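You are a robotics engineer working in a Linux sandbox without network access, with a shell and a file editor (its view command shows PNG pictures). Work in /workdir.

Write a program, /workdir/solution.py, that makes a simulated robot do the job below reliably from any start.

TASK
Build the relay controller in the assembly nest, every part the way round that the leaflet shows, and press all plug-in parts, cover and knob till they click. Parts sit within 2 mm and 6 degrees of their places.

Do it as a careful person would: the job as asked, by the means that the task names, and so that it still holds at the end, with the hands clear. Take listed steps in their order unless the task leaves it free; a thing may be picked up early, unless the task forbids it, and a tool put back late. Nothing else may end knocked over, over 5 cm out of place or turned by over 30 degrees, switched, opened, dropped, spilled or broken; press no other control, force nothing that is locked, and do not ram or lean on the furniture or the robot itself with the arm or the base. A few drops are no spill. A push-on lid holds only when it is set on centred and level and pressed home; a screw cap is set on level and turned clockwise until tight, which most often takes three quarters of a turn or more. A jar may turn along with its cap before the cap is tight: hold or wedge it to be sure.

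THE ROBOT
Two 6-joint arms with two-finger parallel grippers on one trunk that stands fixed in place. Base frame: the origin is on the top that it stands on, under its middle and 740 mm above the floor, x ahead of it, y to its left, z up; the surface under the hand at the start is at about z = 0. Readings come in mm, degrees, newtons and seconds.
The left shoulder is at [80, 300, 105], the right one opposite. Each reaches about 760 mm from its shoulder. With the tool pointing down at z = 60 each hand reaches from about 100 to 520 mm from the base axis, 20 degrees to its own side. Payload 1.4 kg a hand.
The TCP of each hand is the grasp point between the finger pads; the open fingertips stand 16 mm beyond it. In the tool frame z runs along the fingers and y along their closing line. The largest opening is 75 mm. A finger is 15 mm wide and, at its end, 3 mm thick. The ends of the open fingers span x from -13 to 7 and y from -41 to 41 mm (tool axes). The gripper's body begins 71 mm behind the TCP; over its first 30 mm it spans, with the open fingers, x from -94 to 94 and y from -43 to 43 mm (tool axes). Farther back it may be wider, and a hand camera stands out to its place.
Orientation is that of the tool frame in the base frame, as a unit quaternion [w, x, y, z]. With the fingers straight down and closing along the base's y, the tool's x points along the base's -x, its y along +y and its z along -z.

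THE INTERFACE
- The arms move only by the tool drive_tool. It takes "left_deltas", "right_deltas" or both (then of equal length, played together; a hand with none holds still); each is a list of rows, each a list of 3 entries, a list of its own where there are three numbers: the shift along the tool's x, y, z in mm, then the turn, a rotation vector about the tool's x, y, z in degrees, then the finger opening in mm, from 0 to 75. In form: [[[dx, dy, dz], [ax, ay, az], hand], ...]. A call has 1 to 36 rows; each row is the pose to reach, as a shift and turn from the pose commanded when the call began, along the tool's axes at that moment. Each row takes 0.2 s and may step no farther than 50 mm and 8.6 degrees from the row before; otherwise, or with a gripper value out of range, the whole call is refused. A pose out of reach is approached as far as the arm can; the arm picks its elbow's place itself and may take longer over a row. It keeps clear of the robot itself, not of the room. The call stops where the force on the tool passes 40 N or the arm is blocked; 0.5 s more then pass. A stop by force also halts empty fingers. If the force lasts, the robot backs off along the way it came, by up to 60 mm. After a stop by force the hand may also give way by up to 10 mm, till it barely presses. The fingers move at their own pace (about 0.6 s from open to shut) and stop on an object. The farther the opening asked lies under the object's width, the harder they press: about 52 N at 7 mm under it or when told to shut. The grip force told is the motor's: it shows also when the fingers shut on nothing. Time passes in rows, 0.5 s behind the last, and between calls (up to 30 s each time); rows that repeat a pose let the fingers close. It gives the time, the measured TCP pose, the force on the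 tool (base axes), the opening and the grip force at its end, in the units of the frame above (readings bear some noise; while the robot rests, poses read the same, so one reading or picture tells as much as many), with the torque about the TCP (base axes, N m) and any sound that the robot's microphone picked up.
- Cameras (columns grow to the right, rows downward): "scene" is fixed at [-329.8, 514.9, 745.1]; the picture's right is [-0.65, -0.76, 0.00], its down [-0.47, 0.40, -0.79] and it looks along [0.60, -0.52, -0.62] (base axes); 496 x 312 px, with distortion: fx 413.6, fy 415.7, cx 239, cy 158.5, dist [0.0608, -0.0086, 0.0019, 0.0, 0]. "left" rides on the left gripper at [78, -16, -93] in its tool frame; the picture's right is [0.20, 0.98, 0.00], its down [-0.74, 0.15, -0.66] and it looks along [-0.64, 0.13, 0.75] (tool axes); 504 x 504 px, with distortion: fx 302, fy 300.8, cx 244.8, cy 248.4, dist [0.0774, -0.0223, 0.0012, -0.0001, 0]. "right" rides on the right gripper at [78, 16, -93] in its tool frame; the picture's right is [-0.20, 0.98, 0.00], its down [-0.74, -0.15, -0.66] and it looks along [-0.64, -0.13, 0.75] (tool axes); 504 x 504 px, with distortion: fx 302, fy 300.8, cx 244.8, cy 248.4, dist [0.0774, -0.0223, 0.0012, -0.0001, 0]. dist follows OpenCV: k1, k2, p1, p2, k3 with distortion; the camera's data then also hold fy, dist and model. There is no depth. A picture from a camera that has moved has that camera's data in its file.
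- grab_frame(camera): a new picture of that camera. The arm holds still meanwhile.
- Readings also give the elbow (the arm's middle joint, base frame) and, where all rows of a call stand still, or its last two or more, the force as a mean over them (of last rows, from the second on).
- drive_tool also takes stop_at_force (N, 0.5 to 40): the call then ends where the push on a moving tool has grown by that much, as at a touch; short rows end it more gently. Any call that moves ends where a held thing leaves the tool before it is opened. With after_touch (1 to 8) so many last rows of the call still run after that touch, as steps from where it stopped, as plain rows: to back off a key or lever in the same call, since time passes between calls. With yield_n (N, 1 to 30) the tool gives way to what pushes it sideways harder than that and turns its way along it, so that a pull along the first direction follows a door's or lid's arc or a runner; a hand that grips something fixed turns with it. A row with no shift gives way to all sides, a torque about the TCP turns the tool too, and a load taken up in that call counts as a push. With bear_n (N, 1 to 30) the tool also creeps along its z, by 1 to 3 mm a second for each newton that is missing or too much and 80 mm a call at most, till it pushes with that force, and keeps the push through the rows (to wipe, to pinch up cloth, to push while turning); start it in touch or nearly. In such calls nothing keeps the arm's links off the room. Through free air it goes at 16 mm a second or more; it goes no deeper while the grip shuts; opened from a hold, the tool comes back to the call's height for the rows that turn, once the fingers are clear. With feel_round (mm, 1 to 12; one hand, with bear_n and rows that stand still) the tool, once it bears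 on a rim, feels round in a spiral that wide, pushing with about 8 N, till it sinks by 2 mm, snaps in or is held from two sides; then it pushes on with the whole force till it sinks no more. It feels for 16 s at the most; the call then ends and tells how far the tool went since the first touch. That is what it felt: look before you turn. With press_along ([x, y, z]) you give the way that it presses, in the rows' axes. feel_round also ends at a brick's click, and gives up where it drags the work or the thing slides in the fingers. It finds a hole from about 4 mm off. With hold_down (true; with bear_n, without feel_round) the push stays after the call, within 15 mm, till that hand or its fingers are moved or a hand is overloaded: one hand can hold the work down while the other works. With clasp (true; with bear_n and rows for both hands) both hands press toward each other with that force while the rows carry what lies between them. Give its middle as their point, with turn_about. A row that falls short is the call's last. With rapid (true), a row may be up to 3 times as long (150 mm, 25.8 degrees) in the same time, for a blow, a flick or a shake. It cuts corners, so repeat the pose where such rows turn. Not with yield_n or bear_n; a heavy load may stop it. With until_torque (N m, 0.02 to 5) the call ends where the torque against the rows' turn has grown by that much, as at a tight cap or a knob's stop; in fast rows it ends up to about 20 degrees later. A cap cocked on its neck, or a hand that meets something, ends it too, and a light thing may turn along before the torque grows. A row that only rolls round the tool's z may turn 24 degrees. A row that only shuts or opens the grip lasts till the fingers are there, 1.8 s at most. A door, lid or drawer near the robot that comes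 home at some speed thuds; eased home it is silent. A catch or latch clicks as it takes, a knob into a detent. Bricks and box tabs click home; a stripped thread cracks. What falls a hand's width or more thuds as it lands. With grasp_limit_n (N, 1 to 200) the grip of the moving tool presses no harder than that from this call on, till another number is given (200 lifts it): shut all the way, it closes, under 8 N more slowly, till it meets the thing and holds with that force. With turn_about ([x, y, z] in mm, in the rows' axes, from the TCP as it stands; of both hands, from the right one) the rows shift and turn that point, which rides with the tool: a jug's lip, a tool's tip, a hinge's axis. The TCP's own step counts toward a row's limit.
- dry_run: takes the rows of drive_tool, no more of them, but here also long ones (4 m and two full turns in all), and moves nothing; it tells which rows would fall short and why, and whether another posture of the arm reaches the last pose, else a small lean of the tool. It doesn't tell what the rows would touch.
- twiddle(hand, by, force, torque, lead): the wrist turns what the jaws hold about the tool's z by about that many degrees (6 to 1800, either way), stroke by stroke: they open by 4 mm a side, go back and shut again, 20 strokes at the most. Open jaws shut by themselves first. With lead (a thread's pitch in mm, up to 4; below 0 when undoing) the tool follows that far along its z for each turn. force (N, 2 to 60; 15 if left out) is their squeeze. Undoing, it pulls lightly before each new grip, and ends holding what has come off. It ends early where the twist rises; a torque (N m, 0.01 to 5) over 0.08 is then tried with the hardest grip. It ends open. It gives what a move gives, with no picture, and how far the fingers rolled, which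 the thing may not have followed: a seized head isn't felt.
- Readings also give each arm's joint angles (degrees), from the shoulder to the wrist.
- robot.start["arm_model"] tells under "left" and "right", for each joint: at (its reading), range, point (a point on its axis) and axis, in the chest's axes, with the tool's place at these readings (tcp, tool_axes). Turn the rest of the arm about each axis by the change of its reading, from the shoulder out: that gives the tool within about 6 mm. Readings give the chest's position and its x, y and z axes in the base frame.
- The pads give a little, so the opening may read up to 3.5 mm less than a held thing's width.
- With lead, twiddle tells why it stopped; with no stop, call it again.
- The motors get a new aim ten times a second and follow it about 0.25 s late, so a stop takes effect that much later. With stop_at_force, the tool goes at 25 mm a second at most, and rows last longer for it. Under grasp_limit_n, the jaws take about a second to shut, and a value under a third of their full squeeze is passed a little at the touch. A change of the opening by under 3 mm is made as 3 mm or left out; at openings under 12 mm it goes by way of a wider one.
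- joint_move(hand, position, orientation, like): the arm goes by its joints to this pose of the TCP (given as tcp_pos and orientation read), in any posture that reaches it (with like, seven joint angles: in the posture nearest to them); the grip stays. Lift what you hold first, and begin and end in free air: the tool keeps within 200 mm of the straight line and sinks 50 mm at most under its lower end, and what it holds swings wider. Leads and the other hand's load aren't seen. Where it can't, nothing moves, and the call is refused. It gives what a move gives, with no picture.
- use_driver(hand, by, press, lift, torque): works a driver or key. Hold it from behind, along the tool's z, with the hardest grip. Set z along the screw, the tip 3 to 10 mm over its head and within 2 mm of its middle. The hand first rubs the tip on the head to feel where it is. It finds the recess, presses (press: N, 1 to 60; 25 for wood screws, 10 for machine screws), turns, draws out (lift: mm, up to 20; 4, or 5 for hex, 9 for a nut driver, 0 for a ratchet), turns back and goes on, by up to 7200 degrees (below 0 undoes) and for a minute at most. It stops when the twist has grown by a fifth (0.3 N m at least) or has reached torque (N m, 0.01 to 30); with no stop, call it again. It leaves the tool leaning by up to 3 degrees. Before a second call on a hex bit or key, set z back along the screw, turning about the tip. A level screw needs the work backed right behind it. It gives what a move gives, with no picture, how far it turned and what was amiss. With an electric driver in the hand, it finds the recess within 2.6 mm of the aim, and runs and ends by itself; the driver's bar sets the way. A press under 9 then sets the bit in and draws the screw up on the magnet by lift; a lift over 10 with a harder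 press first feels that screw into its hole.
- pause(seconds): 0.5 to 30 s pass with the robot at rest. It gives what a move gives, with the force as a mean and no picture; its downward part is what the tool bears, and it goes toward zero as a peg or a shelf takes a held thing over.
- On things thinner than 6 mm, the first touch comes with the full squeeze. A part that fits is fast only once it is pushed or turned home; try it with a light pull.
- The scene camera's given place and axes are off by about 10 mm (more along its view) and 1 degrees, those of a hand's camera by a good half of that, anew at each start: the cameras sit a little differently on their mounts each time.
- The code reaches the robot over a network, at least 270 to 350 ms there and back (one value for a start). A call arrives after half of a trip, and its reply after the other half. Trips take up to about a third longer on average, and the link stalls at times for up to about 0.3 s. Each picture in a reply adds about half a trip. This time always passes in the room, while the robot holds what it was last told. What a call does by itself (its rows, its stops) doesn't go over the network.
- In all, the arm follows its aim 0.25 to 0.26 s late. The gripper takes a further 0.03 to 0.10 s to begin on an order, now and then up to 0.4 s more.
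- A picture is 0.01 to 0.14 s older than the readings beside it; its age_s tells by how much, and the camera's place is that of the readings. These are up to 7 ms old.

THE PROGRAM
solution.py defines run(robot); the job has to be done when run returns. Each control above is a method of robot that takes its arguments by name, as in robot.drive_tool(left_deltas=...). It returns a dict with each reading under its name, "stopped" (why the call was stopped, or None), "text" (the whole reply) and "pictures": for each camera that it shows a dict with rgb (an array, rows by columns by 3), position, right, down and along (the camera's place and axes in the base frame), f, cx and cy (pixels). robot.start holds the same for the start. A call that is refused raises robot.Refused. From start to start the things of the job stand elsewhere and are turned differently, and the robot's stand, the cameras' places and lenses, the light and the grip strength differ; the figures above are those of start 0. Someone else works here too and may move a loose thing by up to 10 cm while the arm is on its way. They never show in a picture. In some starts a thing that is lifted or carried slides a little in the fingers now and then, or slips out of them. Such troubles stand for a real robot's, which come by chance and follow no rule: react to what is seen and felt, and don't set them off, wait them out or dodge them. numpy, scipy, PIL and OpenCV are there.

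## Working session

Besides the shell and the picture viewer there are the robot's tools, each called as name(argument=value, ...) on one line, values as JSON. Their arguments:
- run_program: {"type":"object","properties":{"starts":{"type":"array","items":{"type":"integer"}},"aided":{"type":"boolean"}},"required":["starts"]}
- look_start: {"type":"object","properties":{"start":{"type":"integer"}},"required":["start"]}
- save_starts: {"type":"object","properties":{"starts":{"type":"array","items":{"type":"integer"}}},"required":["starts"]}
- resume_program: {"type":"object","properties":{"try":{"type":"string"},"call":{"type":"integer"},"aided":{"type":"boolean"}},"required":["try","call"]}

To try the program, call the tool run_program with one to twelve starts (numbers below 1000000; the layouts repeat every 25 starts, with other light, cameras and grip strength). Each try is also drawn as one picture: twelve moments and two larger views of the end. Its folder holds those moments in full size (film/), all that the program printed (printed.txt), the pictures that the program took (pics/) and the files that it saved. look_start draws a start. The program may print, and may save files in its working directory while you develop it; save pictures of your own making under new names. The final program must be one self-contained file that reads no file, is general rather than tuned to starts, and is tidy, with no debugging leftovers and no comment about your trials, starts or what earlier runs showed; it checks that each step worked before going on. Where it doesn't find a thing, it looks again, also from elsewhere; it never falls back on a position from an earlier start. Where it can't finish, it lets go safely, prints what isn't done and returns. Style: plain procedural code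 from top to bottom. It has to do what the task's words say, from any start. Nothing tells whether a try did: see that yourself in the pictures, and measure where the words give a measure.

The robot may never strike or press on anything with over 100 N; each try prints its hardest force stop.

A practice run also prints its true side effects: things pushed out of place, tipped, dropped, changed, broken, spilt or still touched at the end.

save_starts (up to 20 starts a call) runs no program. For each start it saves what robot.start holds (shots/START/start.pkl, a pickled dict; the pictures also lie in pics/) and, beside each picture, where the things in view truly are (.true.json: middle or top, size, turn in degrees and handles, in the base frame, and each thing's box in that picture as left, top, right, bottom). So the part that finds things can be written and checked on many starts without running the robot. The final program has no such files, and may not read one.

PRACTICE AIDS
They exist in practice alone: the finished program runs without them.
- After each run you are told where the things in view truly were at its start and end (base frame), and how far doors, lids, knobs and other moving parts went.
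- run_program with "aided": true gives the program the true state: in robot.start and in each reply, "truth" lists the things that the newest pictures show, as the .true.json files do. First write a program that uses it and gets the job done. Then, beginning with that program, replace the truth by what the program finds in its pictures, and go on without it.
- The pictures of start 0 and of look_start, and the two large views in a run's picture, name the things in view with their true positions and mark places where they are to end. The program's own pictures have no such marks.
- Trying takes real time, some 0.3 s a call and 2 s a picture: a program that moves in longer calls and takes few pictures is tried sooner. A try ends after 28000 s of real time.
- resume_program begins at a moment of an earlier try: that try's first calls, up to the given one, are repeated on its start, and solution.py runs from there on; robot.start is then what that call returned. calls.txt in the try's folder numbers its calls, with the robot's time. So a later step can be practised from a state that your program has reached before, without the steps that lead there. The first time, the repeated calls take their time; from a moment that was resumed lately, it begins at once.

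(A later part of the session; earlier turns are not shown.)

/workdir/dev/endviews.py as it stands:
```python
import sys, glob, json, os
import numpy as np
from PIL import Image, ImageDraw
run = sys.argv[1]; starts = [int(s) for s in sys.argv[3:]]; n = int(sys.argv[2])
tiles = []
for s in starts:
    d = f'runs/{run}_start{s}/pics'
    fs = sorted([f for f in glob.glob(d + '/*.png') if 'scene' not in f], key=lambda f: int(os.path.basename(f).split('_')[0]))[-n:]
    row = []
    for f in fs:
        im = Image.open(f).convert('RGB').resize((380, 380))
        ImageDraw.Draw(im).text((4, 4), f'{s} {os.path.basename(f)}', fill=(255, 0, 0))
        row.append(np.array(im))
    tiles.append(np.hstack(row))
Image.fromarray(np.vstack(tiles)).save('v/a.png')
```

run_program(starts=[860,861,862,863,864,865,866,867,868,869,870,871])

```text
start 860: the program ran to its end; ended at 1167 s after 608 calls; force stops 0; side effects: none; picture: runs/043_start860/film.png
truly, at the start (base frame, mm): dark grey housing base middle [317.0, 247.0, 7.0], turned 64.0 degrees; blue main board middle [454.0, 461.0, 13.0], turned -15.0 degrees; yellow plug-in relay middle [410.0, 188.0, 15.0], turned 158.0 degrees; teal plug-in relay middle [394.0, 99.0, 12.0], turned -46.0 degrees; yellow plug-in relay middle [424.0, 15.0, 7.0], turned -9.0 degrees; red fuse carrier middle [199.0, 130.0, 5.0], turned 58.0 degrees; green terminal plug middle [482.0, 124.0, 7.0], turned 105.0 degrees; orange terminal plug middle [242.0, -248.0, 7.0], turned 72.0 degrees; small display board middle [381.0, -48.0, 18.0], turned 34.0 degrees; pale grey housing cover middle [622.0, 215.0, 20.0], turned -124.0 degrees; black knob middle [311.0, -157.0, 8.0], turned 44.0 degrees; finished goods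 bin middle [258.0, -428.0, 30.0], turned -135.0 degrees; foam kit tray middle [184.0, -28.0, 7.0], turned -135.0 degrees; controller leaflet middle [612.0, -36.0, 133.0], turned -134.0 degrees
truly, at the end (base frame, mm): dark grey housing base middle [382.0, 162.0, 15.0], turned -135.0 degrees; blue main board middle [379.0, 159.0, 27.0], turned -135.0 degrees; green terminal plug middle [441.0, 221.0, 38.0], turned -134.0 degrees; orange terminal plug middle [316.0, 97.0, 38.0], turned -135.0 degrees; pale grey housing cover middle [379.0, 159.0, 37.0], turned -135.0 degrees; black knob middle [336.0, 133.0, 64.0], turned -153.0 degrees; finished goods bin middle [258.0, -428.0, 30.0], turned -135.0 degrees; foam kit tray middle [184.0, -28.0, 7.0], turned -135.0 degrees
The relay controller is built.

start 861: the program ran to its end; ended at 942 s after 559 calls; force stops 0; side effects: none; picture: runs/043_start861/film.png
truly, at the start (base frame, mm): dark grey housing base middle [166.0, 37.0, 7.0], turned -114.0 degrees; blue main board middle [288.0, 227.0, 13.0], turned -85.0 degrees; yellow plug-in relay middle [532.0, -452.0, 7.0], turned 25.0 degrees; teal plug-in relay middle [432.0, -484.0, 7.0], turned -96.0 degrees; yellow plug-in relay middle [398.0, -368.0, 7.0], turned -12.0 degrees; red fuse carrier middle [201.0, -197.0, 5.0], turned 126.0 degrees; green terminal plug middle [220.0, -122.0, 7.0], turned -43.0 degrees; orange terminal plug middle [98.0, -115.0, 7.0], turned -68.0 degrees; small display board middle [423.0, -269.0, 18.0], turned -145.0 degrees; pale grey housing cover middle [456.0, 218.0, 20.0], turned -92.0 degrees; black knob middle [417.0, -45.0, 8.0], turned -46.0 degrees; foam kit tray middle [300.0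, -340.0, 7.0], turned -90.0 degrees; controller leaflet middle [609.0, -29.0, 133.0], turned -91.0 degrees; finished goods bin middle [635.0, -570.0, 30.0], turned -90.0 degrees
truly, at the end (base frame, mm): dark grey housing base middle [305.0, -65.0, 15.0], turned -90.0 degrees; blue main board middle [306.0, -70.0, 27.0], turned -90.0 degrees; green terminal plug middle [306.0, 18.0, 38.0], turned -91.0 degrees; orange terminal plug middle [306.0, -158.0, 38.0], turned -90.0 degrees; pale grey housing cover middle [305.0, -70.0, 37.0], turned -90.0 degrees; black knob middle [294.0, -118.0, 64.0], turned -157.0 degrees; foam kit tray middle [300.0, -340.0, 7.0], turned -90.0 degrees
The relay controller is built.

start 862: the program ran to its end; ended at 1244 s after 652 calls; force stops 0; side effects: none; picture: runs/043_start862/film.png
truly, at the start (base frame, mm): dark grey housing base middle [216.0, 305.0, 7.0], turned 96.0 degrees; blue main board middle [268.0, 552.0, 13.0], turned -66.0 degrees; yellow plug-in relay middle [142.0, -99.0, 7.0], turned 46.0 degrees; teal plug-in relay middle [334.0, 135.0, 24.0], turned 88.0 degrees; yellow plug-in relay middle [308.0, -227.0, 7.0], turned 137.0 degrees; orange terminal plug middle [430.0, 257.0, 7.0], turned -170.0 degrees; small display board middle [81.0, 111.0, 18.0], turned 4.0 degrees; pale grey housing cover middle [540.0, 592.0, 20.0], turned 165.0 degrees; black knob middle [435.0, 125.0, 8.0], turned 143.0 degrees; controller leaflet middle [585.0, 232.0, 133.0], turned -89.0 degrees; finished goods bin middle [635.0, -270.0, 30.0], turned -90.0 degrees; foam kit tray middle [300.0, -40.0, 7.0], turned -90.0 degrees
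truly, at the end (base frame, mm): dark grey housing base middle [305.0, 235.0, 15.0], turned -90.0 degrees; green terminal plug middle [305.0, 318.0, 38.0], turned -90.0 degrees; orange terminal plug middle [304.0, 142.0, 38.0], turned -90.0 degrees; pale grey housing cover middle [305.0, 230.0, 37.0], turned -90.0 degrees; black knob middle [292.0, 182.0, 64.0], turned 145.0 degrees; foam kit tray middle [300.0, -40.0, 7.0], turned -90.0 degrees; controller leaflet middle [585.0, 232.0, 133.0], turned -89.0 degrees
Attempt 1 at the orange plug failed: the fingers missed the orange plug
Attempt 2 at the orange plug failed: the fingers missed the orange plug
The relay controller is built.

start 863: the program ran to its end; ended at 1059 s after 594 calls; force stops 0; side effects: none; picture: runs/043_start863/film.png
truly, at the start (base frame, mm): dark grey housing base middle [90.0, 127.0, 7.0], turned 163.0 degrees; blue main board middle [361.0, 247.0, 13.0], turned -93.0 degrees; yellow plug-in relay middle [417.0, -346.0, 7.0], turned -132.0 degrees; teal plug-in relay middle [197.0, -304.0, 7.0], turned 28.0 degrees; yellow plug-in relay middle [453.0, -82.0, 7.0], turned 139.0 degrees; red fuse carrier middle [348.0, -67.0, 13.0], turned -20.0 degrees; green terminal plug middle [212.0, 3.0, 7.0], turned 0.0 degrees; orange terminal plug middle [440.0, -231.0, 7.0], turned -25.0 degrees; small display board middle [487.0, -453.0, 18.0], turned -86.0 degrees; pale grey housing cover middle [441.0, 197.0, 20.0], turned -86.0 degrees; black knob middle [535.0, -336.0, 8.0], turned 87.0 degrees; foam kit tray middle [300.0, -340.0, 7.0], turned -90.0 degrees; controller leaflet middle [606.0, -90.0, 133.0], turned -88.0 degrees; finished goods bin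 middle [635.0, -570.0, 30.0], turned -90.0 degrees
truly, at the end (base frame, mm): dark grey housing base middle [305.0, -65.0, 15.0], turned -90.0 degrees; blue main board middle [305.0, -70.0, 27.0], turned -90.0 degrees; green terminal plug middle [304.0, 18.0, 38.0], turned -90.0 degrees; orange terminal plug middle [305.0, -158.0, 38.0], turned -90.0 degrees; pale grey housing cover middle [305.0, -70.0, 37.0], turned -90.0 degrees; black knob middle [293.0, -118.0, 64.0], turned -142.0 degrees; foam kit tray middle [300.0, -340.0, 7.0], turned -90.0 degrees
The relay controller is built.

start 864: the program ran to its end; ended at 1948 s after 1128 calls; force stops 0; side effects: none; picture: runs/043_start864/film.png
truly, at the start (base frame, mm): dark grey housing base middle [313.0, 410.0, 7.0], turned 72.0 degrees; blue main board middle [614.0, 331.0, 13.0], turned -131.0 degrees; yellow plug-in relay middle [399.0, 108.0, 13.0], turned -45.0 degrees; teal plug-in relay middle [140.0, 169.0, 7.0], turned -174.0 degrees; yellow plug-in relay middle [288.0, 210.0, 7.0], turned 178.0 degrees; red fuse carrier middle [223.0, 244.0, 5.0], turned 34.0 degrees; green terminal plug middle [353.0, 284.0, 7.0], turned -155.0 degrees; orange terminal plug middle [355.0, -5.0, 7.0], turned -138.0 degrees; small display board middle [549.0, 100.0, 18.0], turned -33.0 degrees; pale grey housing cover middle [709.0, 204.0, 20.0], turned -151.0 degrees; black knob middle [239.0, -97.0, 8.0], turned 91.0 degrees; finished goods bin middle [258.0, -428.0, 30.0], turned -135.0 degrees; controller leaflet middle [534.0, -125.0, 133.0], turned -134.0 degrees; foam kit tray middle [184.0, -28.0, 7.0], turned -135.0 degrees
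truly, at the end (base frame, mm): dark grey housing base middle [381.0, 162.0, 15.0], turned -135.0 degrees; green terminal plug middle [440.0, 221.0, 38.0], turned -134.0 degrees; orange terminal plug middle [316.0, 96.0, 38.0], turned -134.0 degrees; pale grey housing cover middle [378.0, 159.0, 37.0], turned -135.0 degrees; black knob middle [336.0, 133.0, 64.0], turned -61.0 degrees; finished goods bin middle [258.0, -428.0, 30.0], turned -135.0 degrees; foam kit tray middle [184.0, -28.0, 7.0], turned -135.0 degrees; controller leaflet middle [534.0, -125.0, 133.0], turned -134.0 degrees
Attempt 1 at the teal relay failed: the teal relay doesn't go in
Attempt 1 at the green plug failed: the green plug doesn't go in
The relay controller is built.

start 865: the program ran to its end; ended at 1011 s after 548 calls; force stops 0; side effects: none; picture: runs/043_start865/film.png
truly, at the start (base frame, mm): dark grey housing base middle [268.0, 382.0, 7.0], turned -134.0 degrees; blue main board middle [128.0, 129.0, 13.0], turned 57.0 degrees; yellow plug-in relay middle [544.0, -253.0, 7.0], turned -7.0 degrees; yellow plug-in relay middle [446.0, -192.0, 7.0], turned -16.0 degrees; red fuse carrier middle [416.0, -60.0, 5.0], turned -43.0 degrees; green terminal plug middle [145.0, -239.0, 7.0], turned -100.0 degrees; orange terminal plug middle [159.0, -22.0, 7.0], turned 28.0 degrees; small display board middle [278.0, -406.0, 18.0], turned -27.0 degrees; pale grey housing cover middle [456.0, 355.0, 20.0], turned -105.0 degrees; black knob middle [414.0, -289.0, 8.0], turned 127.0 degrees; foam kit tray middle [300.0, -240.0, 7.0], turned -90.0 degrees; finished goods bin middle [635.0, -470.0, 30.0], turned -90.0 degrees; controller leaflet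 middle [591.0, 18.0, 133.0], turned -92.0 degrees
truly, at the end (base frame, mm): dark grey housing base middle [305.0, 34.0, 15.0], turned -90.0 degrees; blue main board middle [306.0, 29.0, 27.0], turned -90.0 degrees; green terminal plug middle [305.0, 117.0, 38.0], turned -90.0 degrees; orange terminal plug middle [306.0, -59.0, 38.0], turned -90.0 degrees; pale grey housing cover middle [305.0, 30.0, 37.0], turned -90.0 degrees; black knob middle [294.0, -19.0, 64.0], turned -148.0 degrees; foam kit tray middle [300.0, -240.0, 7.0], turned -90.0 degrees
The relay controller is built.

start 866: the program ran to its end; ended at 1138 s after 572 calls; force stops 0; side effects: none; picture: runs/043_start866/film.png
truly, at the start (base frame, mm): dark grey housing base middle [315.0, 413.0, 7.0], turned -2.0 degrees; blue main board middle [603.0, 363.0, 13.0], turned -137.0 degrees; yellow plug-in relay middle [313.0, -142.0, 7.0], turned -50.0 degrees; teal plug-in relay middle [6.0, 97.0, 7.0], turned -180.0 degrees; yellow plug-in relay middle [412.0, -3.0, 7.0], turned 89.0 degrees; red fuse carrier middle [283.0, 252.0, 5.0], turned -81.0 degrees; green terminal plug middle [291.0, -73.0, 7.0], turned 16.0 degrees; orange terminal plug middle [327.0, -11.0, 7.0], turned 173.0 degrees; small display board middle [481.0, 114.0, 18.0], turned 152.0 degrees; pale grey housing cover middle [665.0, 295.0, 20.0], turned -148.0 degrees; black knob middle [188.0, -171.0, 8.0], turned -100.0 degrees; finished goods bin middle [258.0, -428.0, 30.0], turned -135.0 degrees; foam kit tray middle [184.0, -28.0, 7.0], turned -135.0 degrees; controller leaflet middle [580.0, -54.0, 133.0], turned -136.0 degrees
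truly, at the end (base frame, mm): dark grey housing base middle [382.0, 162.0, 15.0], turned -135.0 degrees; green terminal plug middle [441.0, 221.0, 38.0], turned -135.0 degrees; orange terminal plug middle [317.0, 97.0, 38.0], turned -135.0 degrees; pale grey housing cover middle [379.0, 159.0, 37.0], turned -135.0 degrees; black knob middle [337.0, 133.0, 64.0], turned 38.0 degrees; finished goods bin middle [258.0, -428.0, 30.0], turned -135.0 degrees; foam kit tray middle [184.0, -28.0, 7.0], turned -135.0 degrees
Attempt 1 at the base failed: the right arm was stopped on its way: stopped in row 1 (left hand): the held thing left the tool; the commanded pose is now the measured one
Attempt 2 at the base failed: the base slipped out of the fingers
Attempt 1 at the teal relay failed: there is no clear way for the left arm
Attempt 2 at the teal relay failed: there is no clear way for the left arm
The relay controller is built.

start 867: the program ran to its end; ended at 1274 s after 645 calls; force stops 0; side effects: none; picture: runs/043_start867/film.png
truly, at the start (base frame, mm): dark grey housing base middle [366.0, 347.0, 7.0], turned 167.0 degrees; blue main board middle [637.0, 308.0, 13.0], turned -146.0 degrees; yellow plug-in relay middle [338.0, 125.0, 15.0], turned 3.0 degrees; teal plug-in relay middle [477.0, 125.0, 7.0], turned 130.0 degrees; yellow plug-in relay middle [185.0, 122.0, 7.0], turned 72.0 degrees; red fuse carrier middle [295.0, -84.0, 5.0], turned -42.0 degrees; green terminal plug middle [430.0, 64.0, 7.0], turned -120.0 degrees; orange terminal plug middle [342.0, -51.0, 7.0], turned -128.0 degrees; small display board middle [398.0, -15.0, 18.0], turned -53.0 degrees; pale grey housing cover middle [805.0, 235.0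, 20.0], turned 69.0 degrees; black knob middle [252.0, 115.0, 8.0], turned 140.0 degrees; finished goods bin middle [258.0, -428.0, 30.0], turned -135.0 degrees; foam kit tray middle [184.0, -28.0, 7.0], turned -135.0 degrees; controller leaflet middle [558.0, -88.0, 133.0], turned -133.0 degrees
truly, at the end (base frame, mm): dark grey housing base middle [381.0, 163.0, 15.0], turned -135.0 degrees; green terminal plug middle [440.0, 221.0, 38.0], turned -135.0 degrees; orange terminal plug middle [316.0, 97.0, 38.0], turned -135.0 degrees; pale grey housing cover middle [378.0, 160.0, 37.0], turned -135.0 degrees; black knob middle [336.0, 134.0, 64.0], turned -172.0 degrees; finished goods bin middle [258.0, -428.0, 30.0], turned -135.0 degrees; foam kit tray middle [184.0, -28.0, 7.0], turned -135.0 degrees
Attempt 1 at the board failed: the board isn't where it was
The relay controller is built.

start 868: the program ran to its end; ended at 1110 s after 570 calls; force stops 0; side effects: none; picture: runs/043_start868/film.png
truly, at the start (base frame, mm): dark grey housing base middle [475.0, 429.0, 7.0], turned -63.0 degrees; blue main board middle [618.0, 335.0, 13.0], turned 46.0 degrees; yellow plug-in relay middle [406.0, 61.0, 7.0], turned 38.0 degrees; teal plug-in relay middle [344.0, -226.0, 7.0], turned 24.0 degrees; yellow plug-in relay middle [250.0, 7.0, 7.0], turned 140.0 degrees; red fuse carrier middle [363.0, -66.0, 5.0], turned -141.0 degrees; green terminal plug middle [529.0, 171.0, 7.0], turned 33.0 degrees; orange terminal plug middle [23.0, 97.0, 7.0], turned -47.0 degrees; small display board middle [322.0, 269.0, 18.0], turned -30.0 degrees; pale grey housing cover middle [783.0, 263.0, 20.0], turned -149.0 degrees;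 black knob middle [230.0, -191.0, 8.0], turned 71.0 degrees; finished goods bin middle [258.0, -428.0, 30.0], turned -135.0 degrees; foam kit tray middle [167.0, -80.0, 7.0], turned -136.0 degrees; controller leaflet middle [607.0, -57.0, 133.0], turned -135.0 degrees
truly, at the end (base frame, mm): dark grey housing base middle [382.0, 162.0, 15.0], turned -135.0 degrees; green terminal plug middle [441.0, 222.0, 38.0], turned -135.0 degrees; orange terminal plug middle [317.0, 97.0, 38.0], turned -135.0 degrees; pale grey housing cover middle [379.0, 159.0, 37.0], turned -135.0 degrees; finished goods bin middle [258.0, -428.0, 30.0], turned -135.0 degrees; foam kit tray middle [167.0, -80.0, 7.0], turned -136.0 degrees
The relay controller is built.

start 869: the program ran to its end; ended at 1121 s after 612 calls; force stops 0; side effects: none; picture: runs/043_start869/film.png
truly, at the start (base frame, mm): dark grey housing base middle [169.0, 77.0, 7.0], turned 88.0 degrees; blue main board middle [327.0, 427.0, 13.0], turned -65.0 degrees; yellow plug-in relay middle [421.0, 234.0, 7.0], turned 60.0 degrees; teal plug-in relay middle [243.0, 91.0, 10.0], turned -180.0 degrees; yellow plug-in relay middle [392.0, 101.0, 7.0], turned -13.0 degrees; red fuse carrier middle [360.0, -299.0, 5.0], turned 38.0 degrees; green terminal plug middle [466.0, -157.0, 7.0], turned -56.0 degrees; orange terminal plug middle [255.0, -341.0, 7.0], turned 135.0 degrees; small display board middle [491.0, -232.0, 18.0], turned 40.0 degrees; pale grey housing cover middle [445.0, 451.0, 20.0], turned 97.0 degrees; black knob middle [205.0, -126.0, 8.0], turned -136.0 degrees; foam kit tray middle [300.0, -140.0, 7.0], turned -90.0 degrees; controller leaflet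 middle [588.0, 109.0, 133.0], turned -91.0 degrees; finished goods bin middle [635.0, -370.0, 30.0], turned -90.0 degrees
truly, at the end (base frame, mm): dark grey housing base middle [305.0, 135.0, 15.0], turned -90.0 degrees; blue main board middle [304.0, 131.0, 27.0], turned -90.0 degrees; green terminal plug middle [304.0, 219.0, 38.0], turned -90.0 degrees; orange terminal plug middle [305.0, 43.0, 38.0], turned -90.0 degrees; pale grey housing cover middle [305.0, 130.0, 37.0], turned -90.0 degrees; black knob middle [293.0, 83.0, 64.0], turned 153.0 degrees; foam kit tray middle [300.0, -140.0, 7.0], turned -90.0 degrees
The relay controller is built.

start 870: the program ran to its end; ended at 1214 s after 656 calls; force stops 0; side effects: none; picture: runs/043_start870/film.png
truly, at the start (base frame, mm): dark grey housing base middle [178.0, 241.0, 7.0], turned -79.0 degrees; blue main board middle [338.0, 288.0, 13.0], turned -90.0 degrees; yellow plug-in relay middle [572.0, -299.0, 7.0], turned -69.0 degrees; teal plug-in relay middle [456.0, 63.0, 7.0], turned 58.0 degrees; yellow plug-in relay middle [94.0, -82.0, 7.0], turned 5.0 degrees; red fuse carrier middle [92.0, -146.0, 5.0], turned 103.0 degrees; green terminal plug middle [437.0, -168.0, 7.0], turned 133.0 degrees; orange terminal plug middle [150.0, -243.0, 7.0], turned 85.0 degrees; small display board middle [152.0, 17.0, 18.0], turned 69.0 degrees; pale grey housing cover middle [455.0, 220.0, 20.0], turned 89.0 degrees; black knob middle [343.0, -111.0, 8.0], turned 95.0 degrees; foam kit tray middle [300.0, -240.0, 7.0], turned -90.0 degrees; finished goods bin middle [635.0, -470.0, 30.0], turned -90.0 degrees; controller leaflet middle [608.0, 17.0, 133.0], turned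 -89.0 degrees
truly, at the end (base frame, mm): dark grey housing base middle [305.0, 34.0, 15.0], turned -90.0 degrees; blue main board middle [305.0, 29.0, 27.0], turned -90.0 degrees; green terminal plug middle [305.0, 117.0, 38.0], turned -91.0 degrees; orange terminal plug middle [305.0, -59.0, 38.0], turned -90.0 degrees; pale grey housing cover middle [305.0, 30.0, 37.0], turned -90.0 degrees; black knob middle [293.0, -19.0, 64.0], turned 109.0 degrees; foam kit tray middle [300.0, -240.0, 7.0], turned -90.0 degrees
Attempt 1 at the fuse failed: the fingers missed the fuse
Attempt 2 at the fuse failed: the fingers missed the fuse
The relay controller is built.

start 871: the program ran to its end; ended at 1511 s after 796 calls; force stops 0; side effects: none; picture: runs/043_start871/film.png
truly, at the start (base frame, mm): dark grey housing base middle [296.0, 404.0, 7.0], turned -47.0 degrees; blue main board middle [576.0, 290.0, 13.0], turned 48.0 degrees; yellow plug-in relay middle [410.0, 62.0, 7.0], turned -169.0 degrees; yellow plug-in relay middle [69.0, -158.0, 7.0], turned -130.0 degrees; red fuse carrier middle [98.0, -121.0, 5.0], turned -128.0 degrees; green terminal plug middle [343.0, -14.0, 7.0], turned 54.0 degrees; orange terminal plug middle [296.0, -118.0, 7.0], turned -145.0 degrees; small display board middle [203.0, 146.0, 18.0], turned 78.0 degrees; pale grey housing cover middle [797.0, 282.0, 20.0], turned 102.0 degrees; black knob middle [237.0, -108.0, 8.0], turned -161.0 degrees; finished goods bin middle [258.0, -428.0, 30.0], turned -135.0 degrees; foam kit tray middle [184.0, -28.0, 7.0], turned -135.0 degrees; controller leaflet middle [589.0, -50.0, 133.0], turned -132.0 degrees
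truly, at the end (base frame, mm): dark grey housing base middle [382.0, 162.0, 15.0], turned -135.0 degrees; green terminal plug middle [441.0, 222.0, 38.0], turned -135.0 degrees; orange terminal plug middle [316.0, 97.0, 38.0], turned -135.0 degrees; pale grey housing cover middle [378.0, 159.0, 37.0], turned -135.0 degrees; black knob middle [336.0, 134.0, 64.0], turned 78.0 degrees; finished goods bin middle [258.0, -428.0, 30.0], turned -135.0 degrees; foam kit tray middle [184.0, -28.0, 7.0], turned -135.0 degrees
Attempt 1 at the base failed: the base doesn't go in
Attempt 1 at the teal relay failed: the teal relay isn't where it was
The relay controller is built.
```

```bash
cd /workdir && cmp solution.py solution_final_v4.py && echo same && wc -l solution.py && python dev/boardviews.py 043 860 861 862 863 864 865 866 867 868 869 870 871; ls -la v/a.png; cp v/a.png v/boards043.png; python dev/endviews.py 043 4 868; ls -lat v | head -5
```

```text
same
2403 solution.py
-rw-r--r-- 1 agent agent 2286713 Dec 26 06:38 v/a.png
total 17756
-rw-r--r--  1 agent agent  776481 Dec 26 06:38 a.png
-rw-r--r--  1 agent agent 2286713 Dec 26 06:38 boards043.png
drwxr-xr-x  2 agent agent    4096 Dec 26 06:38 .
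drwxr-xr-x 23 agent agent    4096 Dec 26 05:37 ..
```

View /workdir/v/boards043.png

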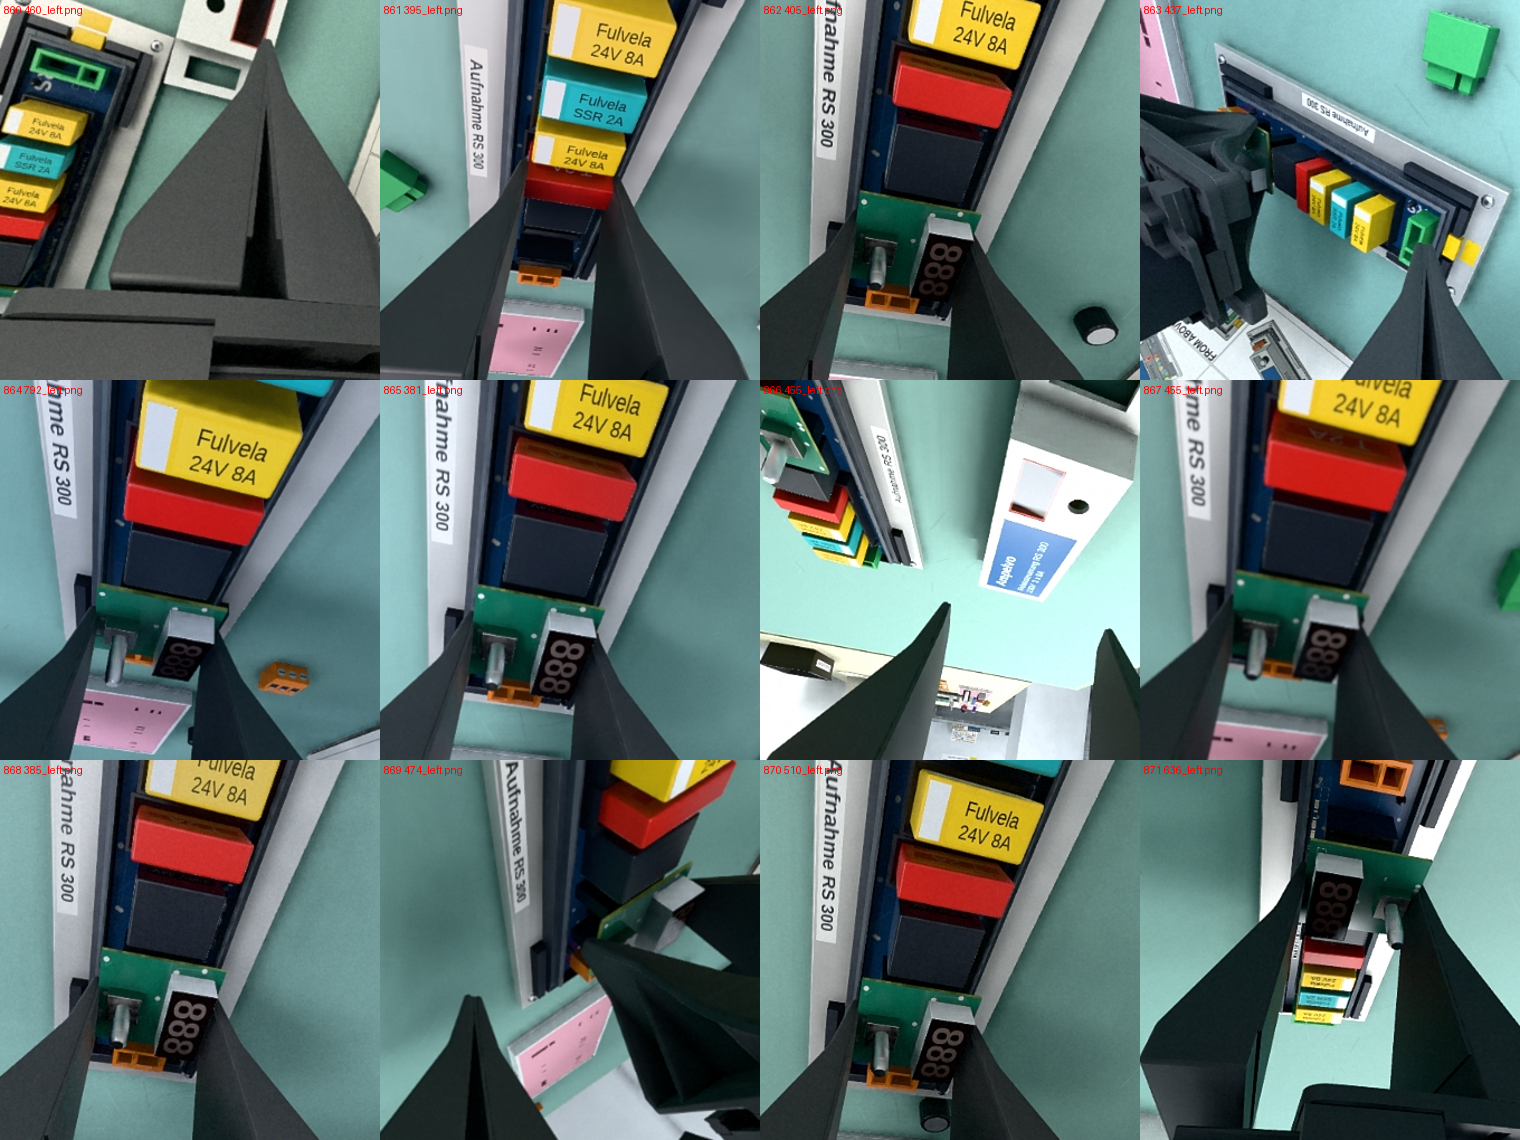

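View /workdir/v/a.png

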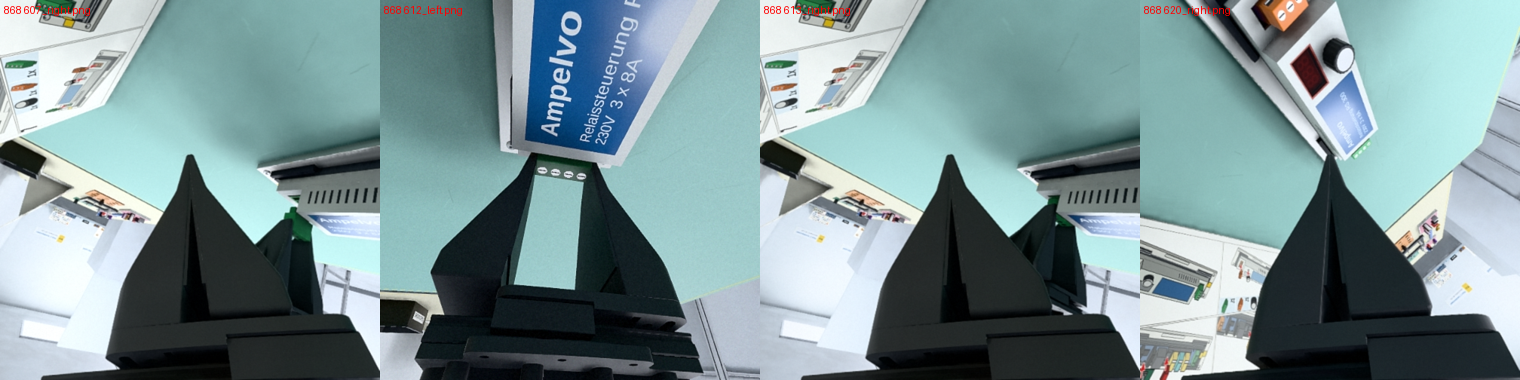

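```bash
cd /workdir && python -m py_compile solution.py && echo compiled; grep -nE "open\(|pickle|np\.load|imread|imwrite|truth|\.save\(|TODO|DEBUG|debug|trial|start [0-9]|^class " solution.py; echo "--- imports"; grep -nE "^(import|from) " solution.py; echo "--- head"; sed -n 1,30p solution.py | cut -c1-170; echo "--- tail"; tail -60 solution.py | cut -c1-170
```

```text
compiled
1091:class Trouble(Exception):
1095:class NoWay(Trouble):
--- imports
6:import itertools
8:import cv2
9:import numpy as np
10:from scipy.linalg import block_diag
11:from scipy.spatial import ConvexHull
12:from scipy.spatial.transform import Rotation
--- head
"""Builds the relay controller in the assembly nest.

Lengths are in mm and angles in radians unless degrees are named. A pose is a 4 x 4 matrix.
The world frame is the robot's base frame, levelled so that the mat lies at z = 0.
"""
import itertools

import cv2
import numpy as np
from scipy.linalg import block_diag
from scipy.spatial import ConvexHull
from scipy.spatial.transform import Rotation


# ---------------------------------------------------------------- poses

def pose(rotation=None, place=(0, 0, 0)):
    T = np.eye(4)
    if rotation is not None:
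        T[:3, :3] = rotation
    T[:3, 3] = place
    return T


def shift(x=0, y=0, z=0):
    return pose(None, (x, y, z))


def twist(step):
    """The pose of a shift (first three numbers) and a rotation vector (last three)."""
--- tail
    for hand in SIDE:
        if not go_to_one([(hand, q) for q in PARKINGS]):
            glide(hand, raised(tool_pose(hand), 30))
            raise NoWay(f"there is no clear way for the {hand} arm")


def assemble(name):
    """Builds one part in, again and again if need be, and less and less in the same way; tells whether it worked."""
    for attempt in range(ATTEMPTS):
        try:
            NOW["doubt"] = min(12 * attempt, 40)
            calibrate()
            free_hands()
            if attempt % 3 == 2:
                park()
            if build_in(name):
                return True
        except (Trouble, NOW["robot"].Refused) as trouble:
            print(f"Attempt {attempt + 1} at the {name} failed: {trouble}")
    return False


def sits_in_nest():
    """Looks whether the finished controller still sits down between the nest's stops."""
    nest, cover = NOW["things"]["nest"], NOW["things"]["cover"]
    try:
        picture = look_at(middle_of(cover), 250, lambda toward: 300 * abs(toward[2] - 0.75))
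        return picture is not None and apart(sight_again(nest, picture) @ SEATS["cover"][0], sight_again(cover, picture))[0] < 5
    except (Trouble, NOW["robot"].Refused):
        return False


def withdraw():
    """Lets go of what is still held, if need be right where it is, and parks the arms."""
    for attempt in range(6):
        try:
            for hand, thing in list(NOW["held"].items()) if attempt > 2 else []:
                T = sunk(thing, tool_pose(hand) @ thing["grip"])
                if attempt == 3:
                    glide(hand, T @ inverse(thing["grip"]))
                let_go(hand, T)
            free_hands()
            return park()
        except (Trouble, NOW["robot"].Refused) as trouble:
            print(f"Withdrawing: {trouble}")


def run(robot):
    begin(robot)
    left = list(PARTS)
    if survey():
        while left and assemble(left[0]):
            left.pop(0)
    if left:
        print("Not built in: " + ", ".join(left))
    elif sits_in_nest():
        print("The relay controller is built.")
    else:
        print("All parts are built in, but the controller isn't seen to sit down in the nest.")
    withdraw()
```

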